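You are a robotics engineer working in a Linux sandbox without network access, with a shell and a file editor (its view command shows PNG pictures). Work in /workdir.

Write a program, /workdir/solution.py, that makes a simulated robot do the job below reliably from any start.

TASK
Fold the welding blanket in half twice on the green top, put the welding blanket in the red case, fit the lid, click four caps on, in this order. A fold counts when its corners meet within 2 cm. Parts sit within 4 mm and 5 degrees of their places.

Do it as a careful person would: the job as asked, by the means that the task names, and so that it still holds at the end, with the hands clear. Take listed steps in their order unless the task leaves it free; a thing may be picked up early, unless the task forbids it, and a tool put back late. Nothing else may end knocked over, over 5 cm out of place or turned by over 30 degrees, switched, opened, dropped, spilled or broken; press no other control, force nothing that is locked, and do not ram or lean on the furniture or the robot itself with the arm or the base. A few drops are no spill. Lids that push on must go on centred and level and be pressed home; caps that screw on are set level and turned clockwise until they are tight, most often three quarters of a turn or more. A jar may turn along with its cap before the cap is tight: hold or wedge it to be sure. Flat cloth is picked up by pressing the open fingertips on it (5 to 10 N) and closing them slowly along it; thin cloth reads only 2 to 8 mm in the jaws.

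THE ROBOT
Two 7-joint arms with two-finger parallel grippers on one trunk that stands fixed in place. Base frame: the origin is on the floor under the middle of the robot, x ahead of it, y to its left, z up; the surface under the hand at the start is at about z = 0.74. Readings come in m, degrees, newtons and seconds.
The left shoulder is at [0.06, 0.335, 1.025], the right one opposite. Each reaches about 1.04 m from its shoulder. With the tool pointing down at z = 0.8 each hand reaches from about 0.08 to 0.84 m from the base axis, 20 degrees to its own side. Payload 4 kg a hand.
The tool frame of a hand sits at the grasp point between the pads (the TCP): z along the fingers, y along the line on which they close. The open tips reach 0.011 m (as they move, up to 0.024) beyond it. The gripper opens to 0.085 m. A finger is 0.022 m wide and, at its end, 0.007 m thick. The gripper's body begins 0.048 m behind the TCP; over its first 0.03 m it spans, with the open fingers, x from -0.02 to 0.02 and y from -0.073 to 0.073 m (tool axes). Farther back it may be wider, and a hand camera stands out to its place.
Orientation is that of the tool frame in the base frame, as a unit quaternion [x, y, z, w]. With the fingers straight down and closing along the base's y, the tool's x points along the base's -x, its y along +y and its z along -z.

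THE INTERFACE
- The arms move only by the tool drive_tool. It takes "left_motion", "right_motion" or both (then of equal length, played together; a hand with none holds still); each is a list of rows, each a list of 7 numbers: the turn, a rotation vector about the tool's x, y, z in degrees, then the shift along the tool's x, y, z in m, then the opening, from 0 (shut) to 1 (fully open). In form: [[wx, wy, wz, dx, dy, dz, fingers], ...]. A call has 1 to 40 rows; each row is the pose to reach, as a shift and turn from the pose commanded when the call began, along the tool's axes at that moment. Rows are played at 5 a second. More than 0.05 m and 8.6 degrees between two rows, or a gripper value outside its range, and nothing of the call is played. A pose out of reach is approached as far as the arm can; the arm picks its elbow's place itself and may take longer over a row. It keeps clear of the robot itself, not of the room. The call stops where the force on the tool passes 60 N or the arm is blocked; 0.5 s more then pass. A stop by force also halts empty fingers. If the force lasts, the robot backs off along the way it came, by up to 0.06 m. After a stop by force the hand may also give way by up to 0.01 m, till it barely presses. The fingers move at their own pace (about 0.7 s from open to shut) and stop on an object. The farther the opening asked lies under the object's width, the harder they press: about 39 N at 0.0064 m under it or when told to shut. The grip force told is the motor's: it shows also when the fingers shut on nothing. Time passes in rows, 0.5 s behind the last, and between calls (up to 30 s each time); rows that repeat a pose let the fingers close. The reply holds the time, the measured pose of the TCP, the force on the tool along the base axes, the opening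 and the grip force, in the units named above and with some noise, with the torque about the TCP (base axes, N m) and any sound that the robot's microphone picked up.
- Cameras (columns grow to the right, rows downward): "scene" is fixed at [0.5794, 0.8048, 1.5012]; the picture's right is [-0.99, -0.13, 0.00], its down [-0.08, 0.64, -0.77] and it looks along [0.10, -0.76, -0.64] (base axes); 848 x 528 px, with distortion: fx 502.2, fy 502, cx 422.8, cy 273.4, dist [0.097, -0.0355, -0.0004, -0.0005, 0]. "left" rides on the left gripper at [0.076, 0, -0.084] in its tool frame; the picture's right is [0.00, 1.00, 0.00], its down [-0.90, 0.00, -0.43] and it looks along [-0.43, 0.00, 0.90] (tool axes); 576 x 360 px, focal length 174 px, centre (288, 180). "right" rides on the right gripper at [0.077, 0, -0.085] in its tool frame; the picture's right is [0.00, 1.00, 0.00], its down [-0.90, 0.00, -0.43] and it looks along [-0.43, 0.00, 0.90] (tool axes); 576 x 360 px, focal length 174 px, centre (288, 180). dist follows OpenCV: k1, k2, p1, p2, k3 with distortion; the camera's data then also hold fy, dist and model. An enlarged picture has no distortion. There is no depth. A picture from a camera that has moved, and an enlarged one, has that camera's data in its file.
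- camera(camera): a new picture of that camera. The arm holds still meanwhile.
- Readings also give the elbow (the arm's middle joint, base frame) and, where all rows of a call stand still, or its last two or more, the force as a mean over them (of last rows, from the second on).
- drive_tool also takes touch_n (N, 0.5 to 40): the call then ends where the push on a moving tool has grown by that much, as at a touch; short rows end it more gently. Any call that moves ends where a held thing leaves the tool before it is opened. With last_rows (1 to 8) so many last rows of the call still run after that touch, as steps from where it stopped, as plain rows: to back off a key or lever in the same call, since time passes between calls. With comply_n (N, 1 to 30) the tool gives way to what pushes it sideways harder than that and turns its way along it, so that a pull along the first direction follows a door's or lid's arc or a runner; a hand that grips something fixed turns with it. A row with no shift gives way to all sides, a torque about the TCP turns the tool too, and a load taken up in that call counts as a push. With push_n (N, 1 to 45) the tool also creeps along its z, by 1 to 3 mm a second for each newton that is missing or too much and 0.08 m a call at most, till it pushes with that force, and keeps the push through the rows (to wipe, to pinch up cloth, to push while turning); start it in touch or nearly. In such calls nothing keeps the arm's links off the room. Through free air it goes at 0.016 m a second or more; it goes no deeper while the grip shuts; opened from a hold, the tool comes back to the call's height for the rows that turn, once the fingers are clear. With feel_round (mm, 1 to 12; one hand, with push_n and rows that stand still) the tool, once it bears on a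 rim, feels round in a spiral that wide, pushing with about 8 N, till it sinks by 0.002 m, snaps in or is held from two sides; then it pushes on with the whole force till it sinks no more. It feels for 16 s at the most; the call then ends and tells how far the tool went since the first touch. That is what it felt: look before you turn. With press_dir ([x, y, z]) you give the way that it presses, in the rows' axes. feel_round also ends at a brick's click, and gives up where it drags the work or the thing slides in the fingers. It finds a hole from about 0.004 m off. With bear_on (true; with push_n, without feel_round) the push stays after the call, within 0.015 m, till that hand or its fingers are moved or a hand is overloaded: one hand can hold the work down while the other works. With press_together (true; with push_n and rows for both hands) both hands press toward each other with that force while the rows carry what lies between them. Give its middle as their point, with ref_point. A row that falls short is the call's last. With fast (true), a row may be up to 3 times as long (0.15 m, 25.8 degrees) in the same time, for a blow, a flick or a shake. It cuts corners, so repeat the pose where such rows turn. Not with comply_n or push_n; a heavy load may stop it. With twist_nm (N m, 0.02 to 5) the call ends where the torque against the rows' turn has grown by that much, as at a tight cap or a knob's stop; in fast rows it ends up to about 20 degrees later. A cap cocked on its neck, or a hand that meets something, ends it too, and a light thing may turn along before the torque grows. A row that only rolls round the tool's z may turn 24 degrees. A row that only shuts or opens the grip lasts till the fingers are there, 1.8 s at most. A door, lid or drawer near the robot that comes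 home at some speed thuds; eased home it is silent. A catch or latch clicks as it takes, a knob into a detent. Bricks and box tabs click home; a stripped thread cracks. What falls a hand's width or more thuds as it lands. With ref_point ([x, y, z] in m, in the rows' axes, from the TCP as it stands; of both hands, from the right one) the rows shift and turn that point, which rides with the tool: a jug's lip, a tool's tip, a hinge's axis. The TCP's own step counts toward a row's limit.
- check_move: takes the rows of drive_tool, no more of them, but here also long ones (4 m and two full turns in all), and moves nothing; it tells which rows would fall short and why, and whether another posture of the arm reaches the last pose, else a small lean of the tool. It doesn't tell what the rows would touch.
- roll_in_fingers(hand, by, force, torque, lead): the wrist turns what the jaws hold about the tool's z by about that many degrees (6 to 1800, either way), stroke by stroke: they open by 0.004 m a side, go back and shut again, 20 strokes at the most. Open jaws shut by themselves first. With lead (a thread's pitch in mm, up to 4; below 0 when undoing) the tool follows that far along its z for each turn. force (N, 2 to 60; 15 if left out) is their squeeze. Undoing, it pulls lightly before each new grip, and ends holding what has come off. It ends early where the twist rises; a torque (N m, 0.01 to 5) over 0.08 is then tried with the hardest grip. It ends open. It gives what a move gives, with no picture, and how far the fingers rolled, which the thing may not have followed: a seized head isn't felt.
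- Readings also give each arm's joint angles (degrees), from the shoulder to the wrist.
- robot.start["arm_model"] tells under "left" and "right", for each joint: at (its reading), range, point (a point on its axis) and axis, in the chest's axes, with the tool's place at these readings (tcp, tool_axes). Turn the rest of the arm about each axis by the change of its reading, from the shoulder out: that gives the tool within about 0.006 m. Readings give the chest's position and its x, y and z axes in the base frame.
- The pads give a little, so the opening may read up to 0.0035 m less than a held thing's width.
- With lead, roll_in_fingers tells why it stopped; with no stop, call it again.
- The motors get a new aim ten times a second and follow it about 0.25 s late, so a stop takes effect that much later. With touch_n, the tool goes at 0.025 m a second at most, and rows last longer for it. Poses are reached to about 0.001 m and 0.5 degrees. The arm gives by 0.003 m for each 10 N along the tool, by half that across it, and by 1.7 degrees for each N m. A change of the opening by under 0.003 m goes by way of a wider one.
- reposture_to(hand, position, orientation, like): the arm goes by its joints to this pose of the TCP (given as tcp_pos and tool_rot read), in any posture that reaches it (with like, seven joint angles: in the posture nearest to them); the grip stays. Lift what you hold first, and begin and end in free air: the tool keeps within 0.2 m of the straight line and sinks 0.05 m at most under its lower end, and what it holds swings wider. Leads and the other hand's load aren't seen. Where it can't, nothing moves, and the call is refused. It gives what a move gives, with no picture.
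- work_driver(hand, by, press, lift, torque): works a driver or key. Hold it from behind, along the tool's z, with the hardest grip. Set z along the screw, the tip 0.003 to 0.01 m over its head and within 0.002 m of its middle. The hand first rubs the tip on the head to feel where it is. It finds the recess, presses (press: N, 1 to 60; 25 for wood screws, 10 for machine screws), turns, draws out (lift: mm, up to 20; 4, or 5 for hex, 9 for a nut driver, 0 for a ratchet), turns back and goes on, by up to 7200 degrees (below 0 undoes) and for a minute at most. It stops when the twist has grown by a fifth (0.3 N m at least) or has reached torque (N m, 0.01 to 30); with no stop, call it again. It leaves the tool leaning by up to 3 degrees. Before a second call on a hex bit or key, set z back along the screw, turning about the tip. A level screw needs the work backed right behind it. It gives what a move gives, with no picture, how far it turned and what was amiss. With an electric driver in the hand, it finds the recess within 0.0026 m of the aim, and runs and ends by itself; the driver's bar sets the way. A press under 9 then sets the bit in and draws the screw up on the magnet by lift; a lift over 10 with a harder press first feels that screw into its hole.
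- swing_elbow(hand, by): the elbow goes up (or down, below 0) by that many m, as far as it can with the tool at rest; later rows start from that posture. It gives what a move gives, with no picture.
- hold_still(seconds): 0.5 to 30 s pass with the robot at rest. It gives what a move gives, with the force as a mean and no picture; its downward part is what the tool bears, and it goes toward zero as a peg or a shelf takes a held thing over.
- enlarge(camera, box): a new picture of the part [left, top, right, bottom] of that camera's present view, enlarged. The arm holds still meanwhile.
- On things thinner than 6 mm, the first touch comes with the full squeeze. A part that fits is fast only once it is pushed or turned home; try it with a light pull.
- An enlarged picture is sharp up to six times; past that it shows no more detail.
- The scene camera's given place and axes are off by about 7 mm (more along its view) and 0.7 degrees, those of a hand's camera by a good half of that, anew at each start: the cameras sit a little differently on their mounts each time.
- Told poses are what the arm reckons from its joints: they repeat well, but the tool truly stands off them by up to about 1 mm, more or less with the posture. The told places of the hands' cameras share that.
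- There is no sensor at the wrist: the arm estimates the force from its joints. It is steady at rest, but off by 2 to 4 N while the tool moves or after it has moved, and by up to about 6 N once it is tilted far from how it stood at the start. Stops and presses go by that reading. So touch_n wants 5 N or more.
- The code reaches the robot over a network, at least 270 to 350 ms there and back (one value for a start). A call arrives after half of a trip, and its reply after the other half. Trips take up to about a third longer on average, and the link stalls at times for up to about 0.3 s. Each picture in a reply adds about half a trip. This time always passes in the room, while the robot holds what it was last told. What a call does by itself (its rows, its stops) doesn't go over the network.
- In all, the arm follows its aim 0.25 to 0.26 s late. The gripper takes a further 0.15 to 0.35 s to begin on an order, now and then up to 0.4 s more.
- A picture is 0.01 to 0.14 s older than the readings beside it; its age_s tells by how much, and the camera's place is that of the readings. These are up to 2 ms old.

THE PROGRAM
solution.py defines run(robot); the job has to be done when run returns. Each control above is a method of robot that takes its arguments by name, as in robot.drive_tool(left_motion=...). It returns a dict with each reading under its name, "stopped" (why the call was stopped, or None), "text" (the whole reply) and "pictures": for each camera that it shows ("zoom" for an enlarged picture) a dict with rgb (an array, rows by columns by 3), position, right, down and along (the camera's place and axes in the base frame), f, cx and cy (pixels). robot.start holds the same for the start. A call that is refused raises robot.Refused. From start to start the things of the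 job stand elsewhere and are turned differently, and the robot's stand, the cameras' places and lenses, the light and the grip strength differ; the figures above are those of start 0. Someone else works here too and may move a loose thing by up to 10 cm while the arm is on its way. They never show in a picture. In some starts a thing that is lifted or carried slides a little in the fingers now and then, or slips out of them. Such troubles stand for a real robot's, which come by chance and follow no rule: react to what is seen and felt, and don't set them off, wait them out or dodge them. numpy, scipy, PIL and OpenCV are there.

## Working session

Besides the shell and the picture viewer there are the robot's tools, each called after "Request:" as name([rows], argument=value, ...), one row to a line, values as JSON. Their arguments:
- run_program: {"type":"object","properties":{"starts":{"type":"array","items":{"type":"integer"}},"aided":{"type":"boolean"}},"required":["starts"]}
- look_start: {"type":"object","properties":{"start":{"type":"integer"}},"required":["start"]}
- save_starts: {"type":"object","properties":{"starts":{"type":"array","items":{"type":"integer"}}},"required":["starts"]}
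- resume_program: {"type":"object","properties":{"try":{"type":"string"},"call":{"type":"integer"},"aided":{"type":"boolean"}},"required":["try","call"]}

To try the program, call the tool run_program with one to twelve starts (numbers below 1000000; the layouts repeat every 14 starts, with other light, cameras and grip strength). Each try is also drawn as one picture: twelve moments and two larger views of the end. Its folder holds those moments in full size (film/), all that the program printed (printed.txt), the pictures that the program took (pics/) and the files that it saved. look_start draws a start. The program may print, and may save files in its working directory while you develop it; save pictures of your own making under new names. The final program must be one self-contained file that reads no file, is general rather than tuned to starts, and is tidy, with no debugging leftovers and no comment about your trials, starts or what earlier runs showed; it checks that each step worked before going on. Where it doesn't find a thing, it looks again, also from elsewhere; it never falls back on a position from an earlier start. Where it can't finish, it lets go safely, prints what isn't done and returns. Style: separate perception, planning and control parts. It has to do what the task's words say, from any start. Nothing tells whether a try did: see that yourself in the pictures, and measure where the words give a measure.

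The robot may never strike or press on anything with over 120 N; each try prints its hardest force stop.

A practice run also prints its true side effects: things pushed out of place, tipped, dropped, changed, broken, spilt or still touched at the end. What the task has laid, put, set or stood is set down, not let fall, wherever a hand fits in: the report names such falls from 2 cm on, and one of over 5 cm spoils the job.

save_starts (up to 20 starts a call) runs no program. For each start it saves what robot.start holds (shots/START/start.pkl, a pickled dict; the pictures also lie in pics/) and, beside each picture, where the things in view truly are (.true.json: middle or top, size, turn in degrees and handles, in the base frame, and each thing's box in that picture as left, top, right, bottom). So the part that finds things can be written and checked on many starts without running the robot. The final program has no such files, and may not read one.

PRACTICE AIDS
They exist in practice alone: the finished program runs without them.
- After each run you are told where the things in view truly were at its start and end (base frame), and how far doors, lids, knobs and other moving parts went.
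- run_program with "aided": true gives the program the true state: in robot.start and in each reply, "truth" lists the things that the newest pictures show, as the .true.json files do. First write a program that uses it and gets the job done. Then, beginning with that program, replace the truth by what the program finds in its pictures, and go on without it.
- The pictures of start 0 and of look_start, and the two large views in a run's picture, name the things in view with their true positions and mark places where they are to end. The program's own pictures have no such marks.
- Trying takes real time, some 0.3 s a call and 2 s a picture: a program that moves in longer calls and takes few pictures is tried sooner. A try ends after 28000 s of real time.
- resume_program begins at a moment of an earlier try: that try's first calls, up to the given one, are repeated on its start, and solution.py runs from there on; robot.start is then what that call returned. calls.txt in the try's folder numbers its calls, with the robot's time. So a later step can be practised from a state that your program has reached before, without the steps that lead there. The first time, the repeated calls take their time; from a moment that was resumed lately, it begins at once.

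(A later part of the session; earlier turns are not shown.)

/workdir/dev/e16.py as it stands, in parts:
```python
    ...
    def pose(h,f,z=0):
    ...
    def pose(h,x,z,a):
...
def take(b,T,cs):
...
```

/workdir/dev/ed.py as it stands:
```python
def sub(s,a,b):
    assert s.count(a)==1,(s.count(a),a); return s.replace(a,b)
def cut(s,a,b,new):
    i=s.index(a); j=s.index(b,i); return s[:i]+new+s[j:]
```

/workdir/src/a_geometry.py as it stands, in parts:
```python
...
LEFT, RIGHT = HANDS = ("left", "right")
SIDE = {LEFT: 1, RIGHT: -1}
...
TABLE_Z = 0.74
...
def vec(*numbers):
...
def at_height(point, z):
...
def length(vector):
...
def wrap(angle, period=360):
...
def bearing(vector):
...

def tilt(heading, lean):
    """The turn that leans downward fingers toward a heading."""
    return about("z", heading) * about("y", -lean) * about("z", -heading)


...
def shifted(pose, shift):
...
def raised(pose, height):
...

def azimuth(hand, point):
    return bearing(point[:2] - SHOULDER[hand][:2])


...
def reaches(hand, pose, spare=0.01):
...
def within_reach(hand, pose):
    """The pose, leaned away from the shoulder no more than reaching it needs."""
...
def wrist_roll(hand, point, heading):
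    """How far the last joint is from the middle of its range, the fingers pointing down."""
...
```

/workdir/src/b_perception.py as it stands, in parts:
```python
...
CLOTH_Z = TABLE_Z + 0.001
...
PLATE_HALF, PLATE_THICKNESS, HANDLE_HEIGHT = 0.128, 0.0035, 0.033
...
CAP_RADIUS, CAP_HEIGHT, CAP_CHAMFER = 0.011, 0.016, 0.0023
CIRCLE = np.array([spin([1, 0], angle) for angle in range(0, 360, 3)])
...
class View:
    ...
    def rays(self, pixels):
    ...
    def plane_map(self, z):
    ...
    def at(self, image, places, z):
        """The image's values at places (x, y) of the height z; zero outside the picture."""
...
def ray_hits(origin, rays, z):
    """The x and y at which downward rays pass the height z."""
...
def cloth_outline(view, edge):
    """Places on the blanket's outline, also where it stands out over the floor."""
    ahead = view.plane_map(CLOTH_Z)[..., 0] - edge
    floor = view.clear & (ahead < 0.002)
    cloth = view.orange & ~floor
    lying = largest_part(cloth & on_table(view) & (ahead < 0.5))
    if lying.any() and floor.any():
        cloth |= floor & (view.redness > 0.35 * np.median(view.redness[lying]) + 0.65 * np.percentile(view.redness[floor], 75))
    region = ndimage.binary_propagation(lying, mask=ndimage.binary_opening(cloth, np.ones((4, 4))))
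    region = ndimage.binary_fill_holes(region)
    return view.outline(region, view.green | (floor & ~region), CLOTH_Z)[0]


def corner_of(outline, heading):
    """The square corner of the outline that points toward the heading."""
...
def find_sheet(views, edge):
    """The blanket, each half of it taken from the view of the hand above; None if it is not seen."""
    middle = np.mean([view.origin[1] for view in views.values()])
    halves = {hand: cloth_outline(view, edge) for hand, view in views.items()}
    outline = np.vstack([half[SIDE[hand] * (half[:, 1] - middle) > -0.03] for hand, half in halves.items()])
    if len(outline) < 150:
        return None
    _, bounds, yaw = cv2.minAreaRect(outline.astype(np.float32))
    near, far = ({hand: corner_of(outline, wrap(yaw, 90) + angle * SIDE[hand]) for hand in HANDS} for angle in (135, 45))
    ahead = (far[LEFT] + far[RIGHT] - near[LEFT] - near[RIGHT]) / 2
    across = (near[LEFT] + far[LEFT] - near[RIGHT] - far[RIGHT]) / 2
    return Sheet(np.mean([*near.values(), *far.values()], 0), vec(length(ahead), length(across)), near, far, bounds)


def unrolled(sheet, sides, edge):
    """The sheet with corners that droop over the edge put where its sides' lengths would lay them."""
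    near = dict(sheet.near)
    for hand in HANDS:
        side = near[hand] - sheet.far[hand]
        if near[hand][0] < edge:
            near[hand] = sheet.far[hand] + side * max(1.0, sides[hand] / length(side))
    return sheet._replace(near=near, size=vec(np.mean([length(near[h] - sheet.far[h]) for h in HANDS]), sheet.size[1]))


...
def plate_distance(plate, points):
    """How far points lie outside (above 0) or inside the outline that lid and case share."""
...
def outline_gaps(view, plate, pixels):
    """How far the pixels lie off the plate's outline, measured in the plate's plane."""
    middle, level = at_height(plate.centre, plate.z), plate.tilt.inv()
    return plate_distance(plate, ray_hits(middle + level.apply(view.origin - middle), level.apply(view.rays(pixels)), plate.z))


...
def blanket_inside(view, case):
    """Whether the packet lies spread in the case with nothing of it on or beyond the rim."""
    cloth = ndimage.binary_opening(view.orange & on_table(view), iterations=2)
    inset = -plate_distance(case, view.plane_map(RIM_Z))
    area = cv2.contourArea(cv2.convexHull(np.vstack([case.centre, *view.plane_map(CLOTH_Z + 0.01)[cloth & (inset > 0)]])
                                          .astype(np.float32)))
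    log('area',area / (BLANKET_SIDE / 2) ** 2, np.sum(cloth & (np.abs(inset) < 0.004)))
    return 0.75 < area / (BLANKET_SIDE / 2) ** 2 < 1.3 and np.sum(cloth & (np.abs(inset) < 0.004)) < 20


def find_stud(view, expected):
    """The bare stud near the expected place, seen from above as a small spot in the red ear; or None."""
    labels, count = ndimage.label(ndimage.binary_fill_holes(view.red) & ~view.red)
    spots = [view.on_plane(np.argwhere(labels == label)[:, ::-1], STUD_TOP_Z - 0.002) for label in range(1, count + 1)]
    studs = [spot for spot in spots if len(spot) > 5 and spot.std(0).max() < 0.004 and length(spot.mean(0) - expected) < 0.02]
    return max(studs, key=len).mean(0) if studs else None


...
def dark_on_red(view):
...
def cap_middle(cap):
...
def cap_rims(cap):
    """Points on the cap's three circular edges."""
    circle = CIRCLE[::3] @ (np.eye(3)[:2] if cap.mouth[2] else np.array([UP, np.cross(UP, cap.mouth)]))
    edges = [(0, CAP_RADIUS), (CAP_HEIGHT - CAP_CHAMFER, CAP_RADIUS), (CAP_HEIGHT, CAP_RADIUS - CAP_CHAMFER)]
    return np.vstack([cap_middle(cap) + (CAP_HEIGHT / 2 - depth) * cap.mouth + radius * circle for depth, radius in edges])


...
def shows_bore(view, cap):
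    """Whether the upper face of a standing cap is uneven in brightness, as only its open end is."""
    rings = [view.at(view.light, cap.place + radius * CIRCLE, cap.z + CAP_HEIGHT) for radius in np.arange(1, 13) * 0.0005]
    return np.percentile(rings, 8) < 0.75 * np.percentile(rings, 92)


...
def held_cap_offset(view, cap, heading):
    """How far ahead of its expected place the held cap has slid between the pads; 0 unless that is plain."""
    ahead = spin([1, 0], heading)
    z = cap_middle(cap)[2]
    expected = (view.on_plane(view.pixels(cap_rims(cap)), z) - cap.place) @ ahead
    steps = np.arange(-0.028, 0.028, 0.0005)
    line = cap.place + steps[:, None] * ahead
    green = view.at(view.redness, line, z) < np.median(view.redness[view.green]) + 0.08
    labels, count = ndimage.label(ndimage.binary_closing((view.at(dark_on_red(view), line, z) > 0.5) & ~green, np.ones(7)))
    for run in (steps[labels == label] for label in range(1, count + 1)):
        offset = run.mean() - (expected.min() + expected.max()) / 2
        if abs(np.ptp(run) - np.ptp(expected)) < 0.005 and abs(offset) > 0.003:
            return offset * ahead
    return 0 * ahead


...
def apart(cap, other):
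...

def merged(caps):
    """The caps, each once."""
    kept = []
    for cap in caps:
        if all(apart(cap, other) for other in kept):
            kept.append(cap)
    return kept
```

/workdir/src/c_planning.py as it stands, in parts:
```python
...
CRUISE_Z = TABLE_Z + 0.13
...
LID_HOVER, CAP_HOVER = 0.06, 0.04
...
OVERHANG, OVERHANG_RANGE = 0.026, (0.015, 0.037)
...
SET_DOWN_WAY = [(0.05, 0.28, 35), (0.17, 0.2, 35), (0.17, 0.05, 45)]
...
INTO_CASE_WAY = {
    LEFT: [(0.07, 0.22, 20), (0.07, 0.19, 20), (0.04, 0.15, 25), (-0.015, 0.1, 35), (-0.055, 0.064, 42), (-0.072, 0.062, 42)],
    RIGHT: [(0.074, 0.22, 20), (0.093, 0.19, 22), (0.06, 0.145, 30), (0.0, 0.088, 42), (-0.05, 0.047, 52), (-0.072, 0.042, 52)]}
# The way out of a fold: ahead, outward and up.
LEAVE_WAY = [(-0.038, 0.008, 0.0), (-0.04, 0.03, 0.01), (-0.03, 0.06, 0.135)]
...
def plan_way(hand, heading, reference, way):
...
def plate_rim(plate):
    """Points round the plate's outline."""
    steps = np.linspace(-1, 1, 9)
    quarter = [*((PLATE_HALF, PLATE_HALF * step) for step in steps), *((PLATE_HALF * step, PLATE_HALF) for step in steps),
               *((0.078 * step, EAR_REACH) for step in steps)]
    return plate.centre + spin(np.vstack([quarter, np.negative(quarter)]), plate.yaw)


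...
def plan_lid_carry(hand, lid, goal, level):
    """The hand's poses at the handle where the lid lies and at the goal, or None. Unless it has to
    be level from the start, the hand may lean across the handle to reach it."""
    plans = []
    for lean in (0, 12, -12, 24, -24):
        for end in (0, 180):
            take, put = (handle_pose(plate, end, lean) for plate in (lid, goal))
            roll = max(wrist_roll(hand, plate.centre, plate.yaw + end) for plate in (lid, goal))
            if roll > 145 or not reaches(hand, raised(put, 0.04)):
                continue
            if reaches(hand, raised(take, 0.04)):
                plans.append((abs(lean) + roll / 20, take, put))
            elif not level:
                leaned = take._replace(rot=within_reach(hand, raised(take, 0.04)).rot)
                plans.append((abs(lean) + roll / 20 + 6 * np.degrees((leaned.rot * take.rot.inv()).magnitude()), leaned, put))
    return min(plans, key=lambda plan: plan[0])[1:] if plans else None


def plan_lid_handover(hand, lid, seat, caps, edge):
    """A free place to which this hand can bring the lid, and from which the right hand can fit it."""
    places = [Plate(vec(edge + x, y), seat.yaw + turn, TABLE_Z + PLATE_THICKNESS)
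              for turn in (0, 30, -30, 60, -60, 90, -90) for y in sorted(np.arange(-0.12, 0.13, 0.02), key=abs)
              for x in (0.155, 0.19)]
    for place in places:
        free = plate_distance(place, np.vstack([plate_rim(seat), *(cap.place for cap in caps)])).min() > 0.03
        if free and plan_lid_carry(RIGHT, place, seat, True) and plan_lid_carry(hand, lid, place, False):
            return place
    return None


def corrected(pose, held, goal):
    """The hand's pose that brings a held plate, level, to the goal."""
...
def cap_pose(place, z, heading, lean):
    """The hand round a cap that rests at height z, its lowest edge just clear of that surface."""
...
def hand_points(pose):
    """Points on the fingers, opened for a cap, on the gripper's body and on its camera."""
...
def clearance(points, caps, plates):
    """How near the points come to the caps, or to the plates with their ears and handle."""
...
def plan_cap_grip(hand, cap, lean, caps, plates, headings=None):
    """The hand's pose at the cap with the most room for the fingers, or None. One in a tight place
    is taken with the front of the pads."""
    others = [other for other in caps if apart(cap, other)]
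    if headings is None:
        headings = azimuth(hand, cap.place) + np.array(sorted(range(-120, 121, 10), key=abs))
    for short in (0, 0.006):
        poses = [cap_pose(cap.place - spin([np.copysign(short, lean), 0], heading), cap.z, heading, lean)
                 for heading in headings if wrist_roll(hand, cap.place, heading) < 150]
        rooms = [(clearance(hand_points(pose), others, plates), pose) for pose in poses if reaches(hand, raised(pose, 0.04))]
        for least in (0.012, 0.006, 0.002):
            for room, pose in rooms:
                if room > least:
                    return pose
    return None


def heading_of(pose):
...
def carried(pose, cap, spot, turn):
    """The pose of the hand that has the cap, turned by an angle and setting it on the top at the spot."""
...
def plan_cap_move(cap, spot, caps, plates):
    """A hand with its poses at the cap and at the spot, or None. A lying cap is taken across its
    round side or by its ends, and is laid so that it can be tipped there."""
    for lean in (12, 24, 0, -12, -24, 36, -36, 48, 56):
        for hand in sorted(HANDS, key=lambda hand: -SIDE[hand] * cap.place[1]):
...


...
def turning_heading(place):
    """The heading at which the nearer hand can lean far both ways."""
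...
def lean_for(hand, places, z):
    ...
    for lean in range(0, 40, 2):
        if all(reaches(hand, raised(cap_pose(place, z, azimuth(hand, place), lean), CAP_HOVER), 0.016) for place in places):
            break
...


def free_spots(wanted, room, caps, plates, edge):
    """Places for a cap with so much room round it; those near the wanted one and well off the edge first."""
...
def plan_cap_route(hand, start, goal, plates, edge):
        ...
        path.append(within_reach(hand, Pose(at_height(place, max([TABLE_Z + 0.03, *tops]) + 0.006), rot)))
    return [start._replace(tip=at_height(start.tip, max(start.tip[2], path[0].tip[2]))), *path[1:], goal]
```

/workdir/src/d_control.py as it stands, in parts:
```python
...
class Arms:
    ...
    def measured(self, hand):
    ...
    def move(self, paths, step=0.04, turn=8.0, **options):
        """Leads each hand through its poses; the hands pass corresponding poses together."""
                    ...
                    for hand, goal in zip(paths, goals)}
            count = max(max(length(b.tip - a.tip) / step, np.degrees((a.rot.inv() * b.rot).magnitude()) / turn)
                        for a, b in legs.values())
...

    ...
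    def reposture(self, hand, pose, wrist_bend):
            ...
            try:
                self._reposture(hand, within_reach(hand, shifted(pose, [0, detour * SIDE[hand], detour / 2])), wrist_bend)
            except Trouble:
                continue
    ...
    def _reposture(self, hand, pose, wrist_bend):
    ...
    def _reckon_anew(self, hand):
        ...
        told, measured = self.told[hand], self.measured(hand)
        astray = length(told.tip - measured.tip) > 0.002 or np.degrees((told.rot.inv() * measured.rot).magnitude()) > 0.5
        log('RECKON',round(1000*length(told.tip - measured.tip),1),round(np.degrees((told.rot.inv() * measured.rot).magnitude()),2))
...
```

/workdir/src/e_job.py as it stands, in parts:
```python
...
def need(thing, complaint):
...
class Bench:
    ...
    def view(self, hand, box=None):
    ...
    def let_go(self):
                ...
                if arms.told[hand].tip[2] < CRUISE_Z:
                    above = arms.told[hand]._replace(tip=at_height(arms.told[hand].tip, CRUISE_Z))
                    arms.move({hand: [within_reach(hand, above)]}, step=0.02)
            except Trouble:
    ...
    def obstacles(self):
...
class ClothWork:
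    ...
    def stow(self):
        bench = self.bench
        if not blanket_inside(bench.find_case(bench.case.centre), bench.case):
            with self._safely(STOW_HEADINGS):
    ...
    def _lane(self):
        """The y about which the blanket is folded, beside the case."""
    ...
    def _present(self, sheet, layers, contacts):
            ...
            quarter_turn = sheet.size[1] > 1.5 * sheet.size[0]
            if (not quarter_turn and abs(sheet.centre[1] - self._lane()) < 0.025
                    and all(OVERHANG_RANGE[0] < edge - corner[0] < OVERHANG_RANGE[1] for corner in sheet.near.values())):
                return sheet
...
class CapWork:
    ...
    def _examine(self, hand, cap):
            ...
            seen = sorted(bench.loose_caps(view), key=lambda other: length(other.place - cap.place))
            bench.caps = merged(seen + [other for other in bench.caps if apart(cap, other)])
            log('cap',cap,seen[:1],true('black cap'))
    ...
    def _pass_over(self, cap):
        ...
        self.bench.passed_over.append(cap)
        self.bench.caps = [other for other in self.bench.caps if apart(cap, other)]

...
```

```bash
cd /workdir && python3 - <<'E'
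import sys; sys.path.insert(0,'dev')
from ed import *
f='src/b_perception.py'; s=open(f).read()
s=sub(s,"    near, far = ({hand: corner_of(outline, wrap(yaw, 90) + angle * SIDE[hand]) for hand in HANDS} for angle in (135, 45))",
"    near, far = ({hand: corner_of(outline, wrap(yaw, 90) + angle * SIDE[hand]) for hand in HANDS}\n                 for angle in (135, 45))")
s=sub(s,"        cloth |= floor & (view.redness > 0.35 * np.median(view.redness[lying]) + 0.65 * np.percentile(view.redness[floor], 75))",
"        least_redness = 0.35 * np.median(view.redness[lying]) + 0.65 * np.percentile(view.redness[floor], 75)\n        cloth |= floor & (view.redness > least_redness)")
s=sub(s,"    return sheet._replace(near=near, size=vec(np.mean([length(near[h] - sheet.far[h]) for h in HANDS]), sheet.size[1]))",
"    depth = np.mean([length(near[hand] - sheet.far[hand]) for hand in HANDS])\n    return sheet._replace(near=near, size=vec(depth, sheet.size[1]))")
s=sub(s,"    return plate_distance(plate, ray_hits(middle + level.apply(view.origin - middle), level.apply(view.rays(pixels)), plate.z))",
"    origin, rays = middle + level.apply(view.origin - middle), level.apply(view.rays(pixels))\n    return plate_distance(plate, ray_hits(origin, rays, plate.z))")
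s=sub(s,"    studs = [spot for spot in spots if len(spot) > 5 and spot.std(0).max() < 0.004 and length(spot.mean(0) - expected) < 0.02]",
"    studs = [spot for spot in spots\n             if len(spot) > 5 and spot.std(0).max() < 0.004 and length(spot.mean(0) - expected) < 0.02]")
s=sub(s,"    return np.vstack([cap_middle(cap) + (CAP_HEIGHT / 2 - depth) * cap.mouth + radius * circle for depth, radius in edges])",
"    mouth = cap_middle(cap) + CAP_HEIGHT / 2 * cap.mouth\n    return np.vstack([mouth - depth * cap.mouth + radius * circle for depth, radius in edges])")
s=sub(s,"    rings = [view.at(view.light, cap.place + radius * CIRCLE, cap.z + CAP_HEIGHT) for radius in np.arange(1, 13) * 0.0005]",
"    radii = np.arange(1, 13) * 0.0005\n    rings = [view.at(view.light, cap.place + radius * CIRCLE, cap.z + CAP_HEIGHT) for radius in radii]")
s=sub(s,"    labels, count = ndimage.label(ndimage.binary_closing((view.at(dark_on_red(view), line, z) > 0.5) & ~green, np.ones(7)))",
"    dark = view.at(dark_on_red(view), line, z) > 0.5\n    labels, count = ndimage.label(ndimage.binary_closing(dark & ~green, np.ones(7)))")
s=sub(s,"""    area = cv2.contourArea(cv2.convexHull(np.vstack([case.centre, *view.plane_map(CLOTH_Z + 0.01)[cloth & (inset > 0)]])
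                                          .astype(np.float32)))""",
"""    places = np.vstack([case.centre, view.plane_map(CLOTH_Z + 0.01)[cloth & (inset > 0)]])
    area = cv2.contourArea(cv2.convexHull(places.astype(np.float32)))""")
open(f,'w').write(s)

f='src/c_planning.py'; s=open(f).read()
s=sub(s,"(0.04, 0.15, 25), (-0.015, 0.1, 35), (-0.055","(0.04, 0.15, 25),\n           (-0.015, 0.1, 35), (-0.055")
s=sub(s,"(0.06, 0.145, 30), (0.0, 0.088, 42)","(0.06, 0.145, 30),\n            (0.0, 0.088, 42)")
s=sub(s,"for step in steps), *((PLATE_HALF * step, PLATE_HALF)","for step in steps),\n               *((PLATE_HALF * step, PLATE_HALF)")
s=sub(s,"                plans.append((abs(lean) + roll / 20 + 6 * np.degrees((leaned.rot * take.rot.inv()).magnitude()), leaned, put))",
"                across = angle_between(take.rot, leaned.rot)\n                plans.append((abs(lean) + roll / 20 + 6 * across, leaned, put))")
s=sub(s,"        rooms = [(clearance(hand_points(pose), others, plates), pose) for pose in poses if reaches(hand, raised(pose, 0.04))]",
"        rooms = [(clearance(hand_points(pose), others, plates), pose)\n                 for pose in poses if reaches(hand, raised(pose, 0.04))]")
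s=cut(s,"    for lean in (12, 24, 0, -12, -24, 36, -36, 48, 56):","    return None\n\n\ndef nearer_hand",
'''    others = others_than(cap, caps)
    for lean in (12, 24, 0, -12, -24, 36, -36, 48, 56):
        for hand in sorted(HANDS, key=lambda hand: -SIDE[hand] * cap.place[1]):
            for angle in [None] if cap.mouth[2] else (0, 180, 90, -90):
                headings = None if angle is None else [bearing(cap.mouth) + angle]
                grip = plan_cap_grip(hand, cap, lean, caps, plates, headings)
                if not grip:
                    continue
                axis = turning_heading(spot) + (angle or 0)
                for heading in [azimuth(hand, spot)] if angle is None else (axis, axis + 180):
                    put = carried(grip, cap, spot, heading - heading_of(grip))
                    if (reaches(hand, raised(put, 0.03)) and wrist_roll(hand, spot, heading) < 150
                            and clearance(hand_points(put), others, plates) > 0.004):
                        return hand, grip, put
''')
s=s.replace("[other for other in caps if apart(cap, other)]","others_than(cap, caps)")
s=sub(s,"        if all(reaches(hand, raised(cap_pose(place, z, azimuth(hand, place), lean), CAP_HOVER), 0.016) for place in places):",
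"        poses = [raised(cap_pose(place, z, azimuth(hand, place), lean), CAP_HOVER) for place in places]\n        if all(reaches(hand, pose, 0.016) for pose in poses):")
open(f,'w').write(s)

f='src/b_perception.py'; s=open(f).read()
s=sub(s,"def merged(caps):","def others_than(cap, caps):\n    return [other for other in caps if apart(cap, other)]\n\n\ndef merged(caps):"); open(f,'w').write(s)
f='src/a_geometry.py'; s=open(f).read()
s=sub(s,"def tilt(heading, lean):","def angle_between(rot, other):\n    return np.degrees((rot.inv() * other).magnitude())\n\n\ndef tilt(heading, lean):"); open(f,'w').write(s)

f='src/d_control.py'; s=open(f).read()
s=sub(s,"np.degrees((a.rot.inv() * b.rot).magnitude())","angle_between(a.rot, b.rot)")
s=sub(s,"or np.degrees((told.rot.inv() * measured.rot).magnitude()) > 0.5","or angle_between(told.rot, measured.rot) > 0.5")
s=sub(s,"""            try:
                self._reposture(hand, within_reach(hand, shifted(pose, [0, detour * SIDE[hand], detour / 2])), wrist_bend)""",
"""            by_way_of = within_reach(hand, shifted(pose, [0, detour * SIDE[hand], detour / 2]))
            try:
                self._reposture(hand, by_way_of, wrist_bend)""")
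open(f,'w').write(s)

f='src/e_job.py'; s=open(f).read()
s=s.replace("[other for other in caps if apart(cap, other)]","others_than(cap, caps)").replace("[other for other in bench.caps if apart(cap, other)]","others_than(cap, bench.caps)").replace("[other for other in self.bench.caps if apart(cap, other)]","others_than(cap, self.bench.caps)")
open(f,'w').write(s)
E
python3 dev/final.py; awk 'length>120{print FNR": "$0}' solution.py
```

```text
leftovers []
1768 lines; long: [(1188, 123), (1327, 125), (1374, 121), (1404, 126), (1443, 127), (1588, 122), (1623, 127), (1712, 122)]
1188:                         arms.touch(hand, arms.told[hand]._replace(tip=at_height(arms.told[hand].tip, TABLE_Z)), step=0.005)
1327:                 arms.move({hand: [raised(arms.told[hand], 0.04), *plan_way(hand, headings[hand], places[hand], SET_DOWN_WAY)]
1374:                     and all(OVERHANG_RANGE[0] < edge - corner[0] < OVERHANG_RANGE[1] for corner in sheet.near.values())):
1404:         arms.move({hand: [jaws_at(way[-1], opening) for opening in (0.45, 0.3, 0.15, 0, 0, 0)] for hand, way in ways.items()})
1443:             arms.move({hand: [shifted(opened, [ahead, aside * SIDE[hand], up]) for ahead, aside, up in LEAVE_WAY]}, step=0.012)
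1588:             cap = need(min(bench.caps, key=lambda cap: cap.place[1], default=None), "no loose cap was found within reach")
1623:         spots = (spot for room in (0.05, 0.032) for spot in free_spots(wanted, room, *self.bench.obstacles(), self.bench.edge))
1712:         need(arms.snaps > snaps or abs(arms.told[RIGHT].tip[2] - home.tip[2]) < 0.006, "the cap did not go onto its stud")
```

```bash
cd /workdir && python3 - <<'E'
import sys; sys.path.insert(0,'dev')
from ed import *
f='src/a_geometry.py'; s=open(f).read()
s=sub(s,"def azimuth(hand, point):","def with_height(pose, z):\n    return pose._replace(tip=at_height(pose.tip, z))\n\n\ndef azimuth(hand, point):"); open(f,'w').write(s)
f='src/c_planning.py'; s=open(f).read()
s=sub(s,"start._replace(tip=at_height(start.tip, max(start.tip[2], path[0].tip[2])))","with_height(start, max(start.tip[2], path[0].tip[2]))"); open(f,'w').write(s)
f='src/e_job.py'; s=open(f).read()
s=sub(s,"arms.told[hand]._replace(tip=at_height(arms.told[hand].tip, TABLE_Z))","with_height(arms.told[hand], TABLE_Z)")
s=sub(s,"""                    above = arms.told[hand]._replace(tip=at_height(arms.told[hand].tip, CRUISE_Z))
                    arms.move({hand: [within_reach(hand, above)]}, step=0.02)""","""                    arms.move({hand: [within_reach(hand, with_height(arms.told[hand], CRUISE_Z))]}, step=0.02)""")
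s=sub(s,"""                arms.move({hand: [raised(arms.told[hand], 0.04), *plan_way(hand, headings[hand], places[hand], SET_DOWN_WAY)]
                           for hand in HANDS}, step=0.02)""","""                ways = {hand: plan_way(hand, headings[hand], places[hand], SET_DOWN_WAY) for hand in HANDS}
                arms.move({hand: [raised(arms.told[hand], 0.04), *ways[hand]] for hand in HANDS}, step=0.02)""")
s=sub(s,"""            if (not quarter_turn and abs(sheet.centre[1] - self._lane()) < 0.025
                    and all(OVERHANG_RANGE[0] < edge - corner[0] < OVERHANG_RANGE[1] for corner in sheet.near.values())):""",
"""            overhangs = all(OVERHANG_RANGE[0] < edge - corner[0] < OVERHANG_RANGE[1] for corner in sheet.near.values())
            if overhangs and not quarter_turn and abs(sheet.centre[1] - self._lane()) < 0.025:""")
s=sub(s,"(0.45, 0.3, 0.15, 0, 0, 0)] for hand, way in ways.items()})","(0.45, 0.3, 0.15, 0, 0, 0)]\n                   for hand, way in ways.items()})")
s=sub(s,"            arms.move({hand: [shifted(opened, [ahead, aside * SIDE[hand], up]) for ahead, aside, up in LEAVE_WAY]}, step=0.012)",
"            way = [shifted(opened, [ahead, aside * SIDE[hand], up]) for ahead, aside, up in LEAVE_WAY]\n            arms.move({hand: way}, step=0.012)")
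s=sub(s,"""            cap = need(min(bench.caps, key=lambda cap: cap.place[1], default=None), "no loose cap was found within reach")""",
"""            need(len(bench.caps) > 0, "no loose cap was found within reach")
            cap = min(bench.caps, key=lambda cap: cap.place[1])""")
s=sub(s,"        spots = (spot for room in (0.05, 0.032) for spot in free_spots(wanted, room, *self.bench.obstacles(), self.bench.edge))",
"        bench = self.bench\n        spots = (spot for room in (0.05, 0.032) for spot in free_spots(wanted, room, *bench.obstacles(), bench.edge))")
s=sub(s,"""        need(arms.snaps > snaps or abs(arms.told[RIGHT].tip[2] - home.tip[2]) < 0.006, "the cap did not go onto its stud")""",
"""        sunk = abs(arms.told[RIGHT].tip[2] - home.tip[2]) < 0.006
        need(arms.snaps > snaps or sunk, "the cap did not go onto its stud")""")
open(f,'w').write(s)
E
python3 dev/final.py; python3 -c "import solution"; rm -rf __pycache__
```

```text
leftovers []
1776 lines; long: []
```

Request:
run_program(starts=[35,36,37,38,39,40,41,42,43,44])

```text
start 35: the program ran to its end; ended at 805 s after 355 calls; force stops 0; side effects: none; picture: runs/052_start35/film.png
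truly, at the start (base frame, m): welding blanket middle [0.776, 0.008, 0.741], its own corners [[0.571, 0.213, 0.741], [0.576, -0.189, 0.741], [0.974, -0.19, 0.741], [0.969, 0.211, 0.744]], 100% lying open; green top top [0.87, 0.0, 0.74], turned -90.0 degrees; blanket case top [0.715, -0.385, 0.744], turned -90.0 degrees; case lid middle [0.778, 0.442, 0.758], turned 169.0 degrees; black cap middle [0.568, 0.316, 0.748], turned -48.0 degrees; black cap middle [0.572, 0.364, 0.748], turned 37.0 degrees; black cap middle [0.613, 0.228, 0.748], turned -64.0 degrees; black cap middle [0.558, 0.452, 0.748], turned -134.0 degrees; red case middle [0.715, -0.385, 0.773], turned -90.0 degrees
truly, at the end (base frame, m): green top top [0.87, 0.0, 0.74], turned -90.0 degrees; blanket case top [0.715, -0.385, 0.744], turned -90.0 degrees; case lid middle [0.715, -0.386, 0.81], turned -90.0 degrees; black cap middle [0.855, -0.445, 0.804], turned -110.0 degrees; black cap middle [0.575, -0.325, 0.804], turned -12.0 degrees; black cap middle [0.855, -0.325, 0.804], turned -107.0 degrees; black cap middle [0.575, -0.445, 0.804], turned 152.0 degrees; red case middle [0.715, -0.385, 0.773], turned -90.0 degrees
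Trying to click the caps on: the load slipped from the fingers.
Trying to click the caps on: the load slipped from the fingers.
The job is done.

start 36: the program ran to its end; ended at 871 s after 367 calls; force stops 0; side effects: none; picture: runs/052_start36/film.png
truly, at the start (base frame, m): welding blanket middle [0.738, -0.114, 0.741], its own corners [[0.53, 0.087, 0.741], [0.542, -0.314, 0.741], [0.939, -0.309, 0.741], [0.927, 0.093, 0.741]], 100% lying open; green top top [0.87, -0.1, 0.74], turned -90.0 degrees; blanket case top [0.715, -0.485, 0.744], turned -90.0 degrees; case lid middle [0.765, 0.308, 0.758], turned -170.0 degrees; black cap middle [0.56, 0.137, 0.748], turned -68.0 degrees; black cap middle [0.554, 0.212, 0.748], turned 72.0 degrees; black cap middle [0.578, 0.337, 0.748], turned -155.0 degrees; black cap middle [0.541, 0.418, 0.748], turned -119.0 degrees; red case middle [0.715, -0.485, 0.773], turned -90.0 degrees
truly, at the end (base frame, m): green top top [0.87, -0.1, 0.74], turned -90.0 degrees; blanket case top [0.715, -0.485, 0.744], turned -90.0 degrees; case lid middle [0.716, -0.486, 0.81], turned -90.0 degrees; black cap middle [0.855, -0.545, 0.804], turned -121.0 degrees; black cap middle [0.855, -0.425, 0.804], turned -174.0 degrees; black cap middle [0.575, -0.545, 0.804], turned 142.0 degrees; black cap middle [0.575, -0.425, 0.804], turned 5.0 degrees; red case middle [0.715, -0.485, 0.773], turned -90.0 degrees
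Trying to fit the lid: the load slipped from the fingers.
Trying to click the caps on: the load slipped from the fingers.
Trying to click the caps on: the load slipped from the fingers.
The job is done.

start 37: the program ran to its end; ended at 787 s after 339 calls; force stops 0; side effects: none; picture: runs/052_start37/film.png
truly, at the start (base frame, m): welding blanket middle [0.76, 0.05, 0.741], its own corners [[0.55, 0.25, 0.741], [0.563, -0.151, 0.741], [0.961, -0.144, 0.741], [0.948, 0.257, 0.741]], 100% lying open; green top top [0.87, 0.05, 0.74], turned -90.0 degrees; blanket case top [0.715, -0.335, 0.744], turned -90.0 degrees; case lid middle [0.777, 0.445, 0.758], turned -91.0 degrees; black cap middle [0.696, 0.638, 0.748], turned -48.0 degrees; black cap middle [0.588, 0.351, 0.748], turned 152.0 degrees; black cap middle [0.525, 0.15, 0.748], turned 139.0 degrees; black cap middle [0.567, 0.479, 0.748], turned 111.0 degrees; red case middle [0.715, -0.335, 0.773], turned -90.0 degrees
truly, at the end (base frame, m): green top top [0.87, 0.05, 0.74], turned -90.0 degrees; blanket case top [0.715, -0.335, 0.744], turned -90.0 degrees; case lid middle [0.714, -0.335, 0.81], turned -90.0 degrees; black cap middle [0.575, -0.275, 0.804], turned -70.0 degrees; black cap middle [0.855, -0.395, 0.804], turned 88.0 degrees; black cap middle [0.855, -0.275, 0.804], turned 108.0 degrees; black cap middle [0.575, -0.395, 0.804], turned 40.0 degrees; red case middle [0.715, -0.335, 0.773], turned -90.0 degrees
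Trying to click the caps on: the load slipped from the fingers.
Trying to click the caps on: the load slipped from the fingers.
The job is done.

start 38: the program ran to its end; ended at 733 s after 308 calls; force stops 0; side effects: none; picture: runs/052_start38/film.png
truly, at the start (base frame, m): welding blanket middle [0.722, -0.131, 0.741], its own corners [[0.513, 0.069, 0.741], [0.527, -0.332, 0.741], [0.924, -0.324, 0.741], [0.91, 0.076, 0.741]], 100% lying open; green top top [0.87, -0.1, 0.74], turned -90.0 degrees; blanket case top [0.715, -0.485, 0.744], turned -90.0 degrees; case lid middle [0.783, 0.316, 0.758], turned 90.0 degrees; black cap middle [0.542, 0.365, 0.748], turned -179.0 degrees; black cap middle [0.55, 0.167, 0.748], turned -93.0 degrees; black cap middle [0.558, 0.43, 0.748], turned 33.0 degrees; black cap middle [0.642, 0.144, 0.748], turned -12.0 degrees
truly, at the end (base frame, m): green top top [0.87, -0.1, 0.74], turned -90.0 degrees; blanket case top [0.715, -0.485, 0.744], turned -90.0 degrees; case lid middle [0.714, -0.486, 0.81], turned -90.0 degrees; black cap middle [0.575, -0.425, 0.804], turned 41.0 degrees; black cap middle [0.855, -0.545, 0.804], turned -153.0 degrees; black cap middle [0.575, -0.545, 0.804], turned -60.0 degrees; black cap middle [0.855, -0.425, 0.804], turned -52.0 degrees; red case middle [0.715, -0.485, 0.773], turned -90.0 degrees
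Trying to click the caps on: the load slipped from the fingers.
Trying to click the caps on: the load slipped from the fingers.
The job is done.

start 39: the program ran to its end; ended at 689 s after 286 calls; force stops 0; side effects: none; picture: runs/052_start39/film.png
truly, at the start (base frame, m): welding blanket middle [0.737, -0.022, 0.741], its own corners [[0.531, 0.181, 0.741], [0.539, -0.22, 0.741], [0.936, -0.219, 0.741], [0.929, 0.183, 0.741]], 100% lying open; green top top [0.87, 0.0, 0.74], turned -90.0 degrees; blanket case top [0.715, -0.385, 0.744], turned -90.0 degrees; case lid middle [0.736, 0.461, 0.758], turned -1.0 degrees; black cap middle [0.765, 0.249, 0.748], turned -90.0 degrees; black cap middle [0.575, 0.284, 0.748], turned -173.0 degrees; black cap middle [0.572, 0.336, 0.748], turned 79.0 degrees; black cap middle [0.567, 0.424, 0.748], turned 35.0 degrees
truly, at the end (base frame, m): blanket case top [0.715, -0.385, 0.744], turned -90.0 degrees; case lid middle [0.714, -0.386, 0.81], turned -90.0 degrees; black cap middle [0.575, -0.325, 0.804], turned 20.0 degrees; black cap middle [0.575, -0.445, 0.804], turned -47.0 degrees; red case middle [0.715, -0.385, 0.773], turned -90.0 degrees
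The job is done.

start 40: the program ran to its end; ended at 834 s after 354 calls; force stops 0; side effects: none; picture: runs/052_start40/film.png
truly, at the start (base frame, m): welding blanket middle [0.767, -0.128, 0.741], its own corners [[0.558, 0.073, 0.741], [0.571, -0.329, 0.741], [0.969, -0.322, 0.741], [0.956, 0.079, 0.741]], 100% lying open; green top top [0.87, -0.1, 0.74], turned -90.0 degrees; blanket case top [0.715, -0.485, 0.744], turned -90.0 degrees; case lid middle [0.774, 0.3, 0.758], turned -90.0 degrees; black cap middle [0.547, 0.131, 0.748], turned -64.0 degrees; black cap middle [0.671, 0.117, 0.748], turned 170.0 degrees; black cap middle [0.567, 0.279, 0.748], turned -137.0 degrees; black cap middle [0.585, 0.427, 0.748], turned 105.0 degrees; red case middle [0.715, -0.485, 0.773], turned -90.0 degrees
truly, at the end (base frame, m): green top top [0.87, -0.1, 0.74], turned -90.0 degrees; blanket case top [0.715, -0.485, 0.744], turned -90.0 degrees; case lid middle [0.716, -0.485, 0.81], turned -90.0 degrees; black cap middle [0.855, -0.425, 0.804], turned -112.0 degrees; black cap middle [0.855, -0.545, 0.804], turned 177.0 degrees; black cap middle [0.575, -0.425, 0.804], turned 155.0 degrees; black cap middle [0.575, -0.545, 0.804], turned 17.0 degrees; red case middle [0.715, -0.485, 0.773], turned -90.0 degrees
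Trying to fit the lid: the load slipped from the fingers.
Trying to click the caps on: the load slipped from the fingers.
Trying to click the caps on: the load slipped from the fingers.
The job is done.

start 41: the program ran to its end; ended at 692 s after 287 calls; force stops 0; side effects: none; picture: runs/052_start41/film.png
truly, at the start (base frame, m): welding blanket middle [0.742, -0.121, 0.741], its own corners [[0.523, 0.068, 0.741], [0.557, -0.332, 0.741], [0.954, -0.304, 0.741], [0.919, 0.095, 0.741]], 100% lying open; green top top [0.87, -0.1, 0.74], turned -90.0 degrees; blanket case top [0.715, -0.485, 0.744], turned -90.0 degrees; case lid middle [0.72, 0.346, 0.758], turned 8.0 degrees; black cap middle [0.623, 0.122, 0.748], turned -41.0 degrees; black cap middle [0.535, 0.306, 0.748], turned 129.0 degrees; black cap middle [0.528, 0.441, 0.748], turned -36.0 degrees; black cap middle [0.702, 0.142, 0.748], turned -118.0 degrees; red case middle [0.715, -0.485, 0.773], turned -90.0 degrees
truly, at the end (base frame, m): green top top [0.87, -0.1, 0.74], turned -90.0 degrees; blanket case top [0.715, -0.485, 0.744], turned -90.0 degrees; case lid middle [0.714, -0.486, 0.81], turned -90.0 degrees; black cap middle [0.855, -0.425, 0.804], turned -84.0 degrees; black cap middle [0.575, -0.545, 0.804], turned 53.0 degrees; black cap middle [0.575, -0.425, 0.804], turned -133.0 degrees; black cap middle [0.855, -0.545, 0.804], turned -174.0 degrees; red case middle [0.715, -0.485, 0.773], turned -90.0 degrees
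Trying to click the caps on: the load slipped from the fingers.
The job is done.

start 42: the program ran to its end; ended at 685 s after 291 calls; force stops 0; side effects: none; picture: runs/052_start42/film.png
truly, at the start (base frame, m): welding blanket middle [0.734, -0.071, 0.741], its own corners [[0.535, 0.14, 0.741], [0.529, -0.262, 0.741], [0.926, -0.275, 0.741], [0.933, 0.126, 0.741]], 100% lying open; green top top [0.87, -0.05, 0.74], turned -90.0 degrees; blanket case top [0.715, -0.435, 0.744], turned -90.0 degrees; case lid middle [0.758, 0.323, 0.758], turned 92.0 degrees; black cap middle [0.551, 0.202, 0.748], turned -95.0 degrees; black cap middle [0.547, 0.325, 0.748], turned 1.0 degrees; black cap middle [0.554, 0.252, 0.748], turned -32.0 degrees; black cap middle [0.568, 0.399, 0.748], turned 9.0 degrees; red case middle [0.715, -0.435, 0.773], turned -90.0 degrees
truly, at the end (base frame, m): green top top [0.87, -0.05, 0.74], turned -90.0 degrees; blanket case top [0.715, -0.435, 0.744], turned -90.0 degrees; case lid middle [0.717, -0.435, 0.81], turned -90.0 degrees; black cap middle [0.855, -0.495, 0.804], turned -154.0 degrees; black cap middle [0.575, -0.495, 0.804], turned -67.0 degrees; black cap middle [0.855, -0.375, 0.804], turned -81.0 degrees; black cap middle [0.575, -0.375, 0.804], turned -61.0 degrees; red case middle [0.715, -0.435, 0.773], turned -90.0 degrees
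Trying to click the caps on: the load slipped from the fingers.
The job is done.

start 43: the program ran to its end; ended at 718 s after 301 calls; force stops 1, the hardest at 60 N; side effects: none; picture: runs/052_start43/film.png
truly, at the start (base frame, m): welding blanket middle [0.775, 0.091, 0.741], its own corners [[0.578, 0.303, 0.741], [0.569, -0.099, 0.741], [0.966, -0.114, 0.741], [0.975, 0.287, 0.741]], 100% lying open; green top top [0.87, 0.1, 0.74], turned -90.0 degrees; blanket case top [0.715, -0.285, 0.744], turned -90.0 degrees; case lid middle [0.76, 0.515, 0.758], turned 0.0 degrees; black cap middle [0.538, 0.43, 0.748], turned -79.0 degrees; black cap middle [0.583, 0.421, 0.748], turned 61.0 degrees; black cap middle [0.583, 0.555, 0.748], turned -127.0 degrees; black cap middle [0.547, 0.373, 0.748], turned 109.0 degrees
truly, at the end (base frame, m): green top top [0.87, 0.1, 0.74], turned -90.0 degrees; blanket case top [0.715, -0.285, 0.744], turned -90.0 degrees; case lid middle [0.716, -0.284, 0.81], turned -90.0 degrees; black cap middle [0.575, -0.345, 0.804], turned -150.0 degrees; black cap middle [0.855, -0.225, 0.804], turned -4.0 degrees; black cap middle [0.575, -0.225, 0.804], turned 163.0 degrees; black cap middle [0.855, -0.345, 0.804], turned 44.0 degrees
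Trying to click the caps on: the arm was stopped: stopped in row 6 (right hand): the force on the tool passed its limit at 60 N (the readings are from after the stop); the commanded pose is now the measured one.
The job is done.

start 44: the program ran to its end; ended at 622 s after 259 calls; force stops 0; side effects: none; picture: runs/052_start44/film.png
truly, at the start (base frame, m): welding blanket middle [0.723, -0.067, 0.741], its own corners [[0.513, 0.132, 0.741], [0.529, -0.269, 0.741], [0.926, -0.259, 0.741], [0.91, 0.141, 0.741]], 100% lying open; green top top [0.87, -0.05, 0.74], turned -90.0 degrees; blanket case top [0.715, -0.435, 0.744], turned -90.0 degrees; case lid middle [0.76, 0.354, 0.758], turned -6.0 degrees; black cap middle [0.563, 0.335, 0.748], turned 173.0 degrees; black cap middle [0.553, 0.262, 0.748], turned 1.0 degrees; black cap middle [0.534, 0.177, 0.748], turned -104.0 degrees; black cap middle [0.559, 0.464, 0.748], turned -56.0 degrees
truly, at the end (base frame, m): green top top [0.87, -0.05, 0.74], turned -90.0 degrees; blanket case top [0.715, -0.435, 0.744], turned -90.0 degrees; case lid middle [0.714, -0.435, 0.81], turned -90.0 degrees; black cap middle [0.575, -0.375, 0.804], turned 116.0 degrees; black cap middle [0.855, -0.495, 0.804], turned -61.0 degrees; black cap middle [0.855, -0.375, 0.804], turned -154.0 degrees; black cap middle [0.575, -0.495, 0.804], turned -149.0 degrees; red case middle [0.715, -0.435, 0.773], turned -90.0 degrees
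The job is done.
```

View /workdir/runs/052_start39/film.png

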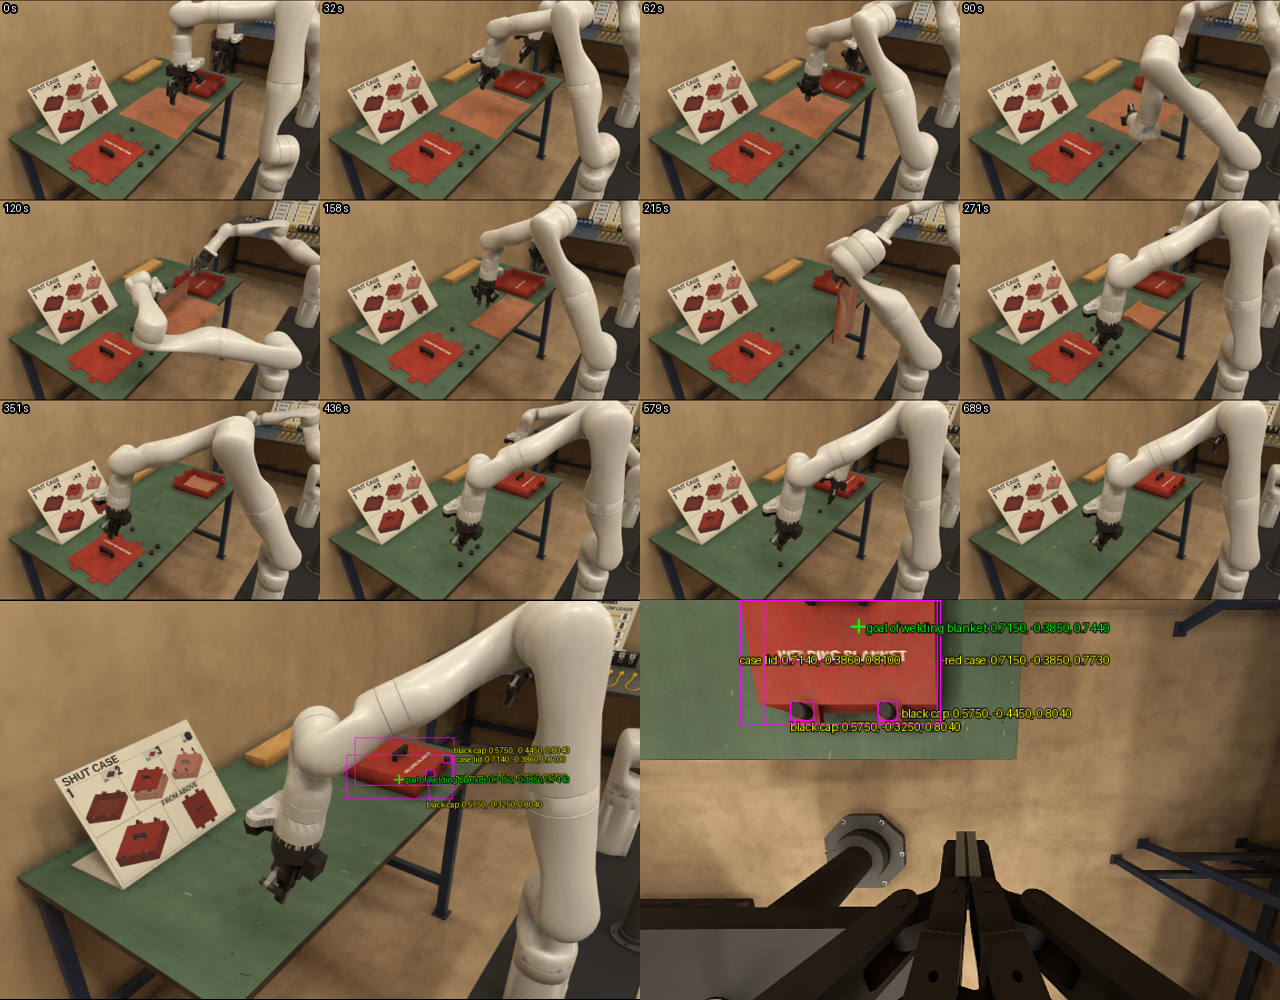

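```bash
cd /workdir; cp solution.py /tmp/final_052.py; cat dev/o.py; head -c 600 runs/052_start43/calls.txt; echo; grep -n -i "stop" runs/052_start43/calls.txt | cut -c1-200 | tail -20; ls runs/052_start43/pics | tail -8
```

```text
import glob,json,pickle,time,os
for f in sorted(glob.glob('/workdir/src/*.py')): exec(compile(open(f).read(),f,'exec'))
np.set_printoptions(precision=4, suppress=True, linewidth=200)
def loadv(f,gap=0,mount=np.zeros(6)):
    c=json.load(open(f[:-4]+'.json')); c['rgb']=cv2.imread(f)[:,:,::-1].copy()
    A=np.array([c[a] for a in('right','down','along')]).T
    s=np.sin(np.radians(25.5)); k=np.cos(np.radians(25.5))
    R=Rotation.from_matrix(A@np.array([[0,1,0],[-k,0,-s],[-s,0,k]]))
    return View(c,Pose(np.array(c['position'])+R.apply([-.076,0,.107]),R),gap,mount)
def ortho(v,x0,x1,y0,y1,z,s=.001):
    X,Y=np.meshgrid(np.arange(x1,x0,-s),np.arange(y1,y0,-s),indexing='ij')
    u=v.pixels(np.stack([X,Y,X*0+z],-1)).astype(np.float32)
    return cv2.remap(v.rgb,u[...,0],u[...,1],cv2.INTER_CUBIC).clip(0,255).astype(np.uint8)[:,:,::-1].copy()
def mont(ims,cols,out='/tmp/m.png'):
    ims=list(ims)
    while len(ims)%cols: ims.append(ims[0]*0)
    cv2.imwrite(out,np.vstack([np.hstack(ims[i:i+cols]) for i in range(0,len(ims),cols)]))
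def masks(v):
    im=v.rgb[:,:,::-1]*.6
    im[v.green]+=[0,70,0]; im[v.red]+=[90,0,90]; im[v.orange]+=[0,90,90]; im[~v.clear]+=[80,0,0]
    return im.clip(0,255).astype(np.uint8)
Plate.__repr__=lambda p:f'P({p.centre} {p.yaw:.1f} z{p.z:.4f} t{p.tilt.as_rotvec(degrees=True)[:2].round(1)})'
def state(run):
    fs=sorted(glob.glob(f'/workdir/runs/{run}/state*.pkl'),key=lambda f:int(f.split('state')[-1][:-4])); st=pickle.load(open(fs[-1],'rb'))
    return {a:(Plate(*v[1:]) if isinstance(v,tuple) and v and isinstance(v[0],str) else v) for a,v in st.items()}
def pic(run,n,gap=0):
    f=glob.glob(f'/workdir/runs/{run}/pics/{n:03d}_*.png')[0]; h=f[:-4].split('_')[-1]
    return loadv(f,gap,state(run)['mounts'].get(h,state(run)['mounts']['right']))
def shots(run):
    """(log line index, who, file) of each picture"""
    L=open(f'/workdir/runs/{run}/log.txt').read().splitlines()
    fs=sorted((f for f in glob.glob(f'/workdir/runs/{run}/pics/*.png') if not os.path.basename(f).startswith('000')),key=lambda f:int(os.path.basename(f).split('_')[0]))
    ix=[i for i,l in enumerate(L) if '] camera ' in l or '] enlarge ' in l]
    return L,[(i,L[i].split()[1],f) for i,f in zip(ix,fs)]
1 14.7 s reposture_to
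2 18.1 s reposture_to
3 21.1 s drive_tool
4 21.4 s camera
5 21.9 s camera
6 24.1 s drive_tool
7 24.4 s camera
8 24.9 s camera
9 27.3 s drive_tool
10 27.7 s camera
11 28.2 s camera
12 32.4 s drive_tool
13 32.8 s camera
14 33.2 s camera
15 36.9 s drive_tool
16 37.2 s camera
17 37.7 s camera
18 40.1 s drive_tool
19 40.4 s camera
20 41.0 s camera
21 45.0 s drive_tool
22 48.4 s drive_tool
23 48.7 s camera
24 52.3 s drive_tool
25 55.0 s drive_tool
26 55.4 s camera
27 57.8 s drive_tool
28 58.1 s camera
29 62.9 s drive_tool
30 63.2 s camera
31 63.8 s camera
32 68.0 s drive_tool
3
335_right.json
335_right.png
343_right.json
343_right.png
345_right.json
345_right.png
347_right.json
347_right.png
```

```bash
cd /workdir && sed -n '185,301p' runs/052_start43/calls.txt | awk '{printf "%s:%s:%s ", $1,$2,substr($4,1,3)}'; echo; python3 - <<'E'
import glob,json,cv2,numpy as np,os
fs=sorted(glob.glob('runs/052_start43/pics/*.png'))[-26:]
ims=[]
for f in fs+sorted(glob.glob('runs/052_start39/pics/*.png'))[-3:]:
    im=cv2.resize(cv2.imread(f),(288,180),interpolation=cv2.INTER_AREA); cv2.putText(im,f[14:16]+' '+os.path.basename(f),(2,14),0,.5,(255,255,255),1); ims.append(im)
while len(ims)%5: ims.append(ims[0]*0)
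cv2.imwrite('/tmp/m.png',np.vstack([np.hstack(ims[i:i+5]) for i in range(0,len(ims),5)]))
E
```

```text
185:462.5:dri 186:464.2:dri 187:465.4:dri 188:470.2:dri 189:474.9:dri 190:475.2:cam 191:476.7:enl 192:478.9:dri 193:481.0:dri 194:483.1:dri 195:489.1:dri 196:489.5:cam 197:490.9:dri 198:493.8:dri 199:495.4:dri 200:500.6:dri 201:502.5:dri 202:503.7:dri 203:507.6:dri 204:510.2:dri 205:510.5:cam 206:511.5:enl 207:513.7:dri 208:515.7:dri 209:517.6:dri 210:523.9:dri 211:524.9:dri 212:527.1:dri 213:528.9:dri 214:530.2:dri 215:535.0:dri 216:539.6:dri 217:540.0:cam 218:541.4:enl 219:543.5:dri 220:545.5:dri 221:547.7:dri 222:552.7:dri 223:553.1:cam 224:554.6:dri 225:557.5:dri 226:559.1:dri 227:563.0:dri 228:564.7:dri 229:565.9:dri 230:570.0:dri 231:571.0:dri 232:573.4:dri 233:573.8:cam 234:574.6:enl 235:576.7:dri 236:578.7:dri 237:580.3:dri 238:586.9:dri 239:589.2:dri 240:590.8:dri 241:592.0:dri 242:596.9:dri 243:601.5:dri 244:601.8:cam 245:603.2:enl 246:605.2:dri 247:607.3:dri 248:608.9:dri 249:615.5:dri 250:615.8:cam 251:617.4:dri 252:620.2:dri 253:621.9:dri 254:624.9:dri 255:626.5:dri 256:627.7:dri 257:630.5:dri 258:630.9:cam 259:631.5:enl 260:634.3:dri 261:636.0:dri 262:638.3:dri 263:638.6:cam 264:641.1:dri 265:641.4:cam 266:644.4:dri 267:644.8:cam 268:647.8:dri 269:650.0:dri 270:650.3:cam 271:651.0:enl 272:653.0:dri 273:654.0:dri 274:656.1:dri 275:657.7:dri 276:665.4:dri 277:667.7:dri 278:669.3:dri 279:670.6:dri 280:675.6:dri 281:680.3:dri 282:680.6:cam 283:682.1:enl 284:684.2:dri 285:686.3:dri 286:688.4:dri 287:694.1:dri 288:694.4:cam 289:695.8:dri 290:698.4:dri 291:700.2:dri 292:703.1:dri 293:704.8:dri 294:706.0:dri 295:708.1:dri 296:708.4:cam 297:710.9:dri 298:711.2:cam 299:714.2:dri 300:714.5:cam 301:717.5:dri 
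```

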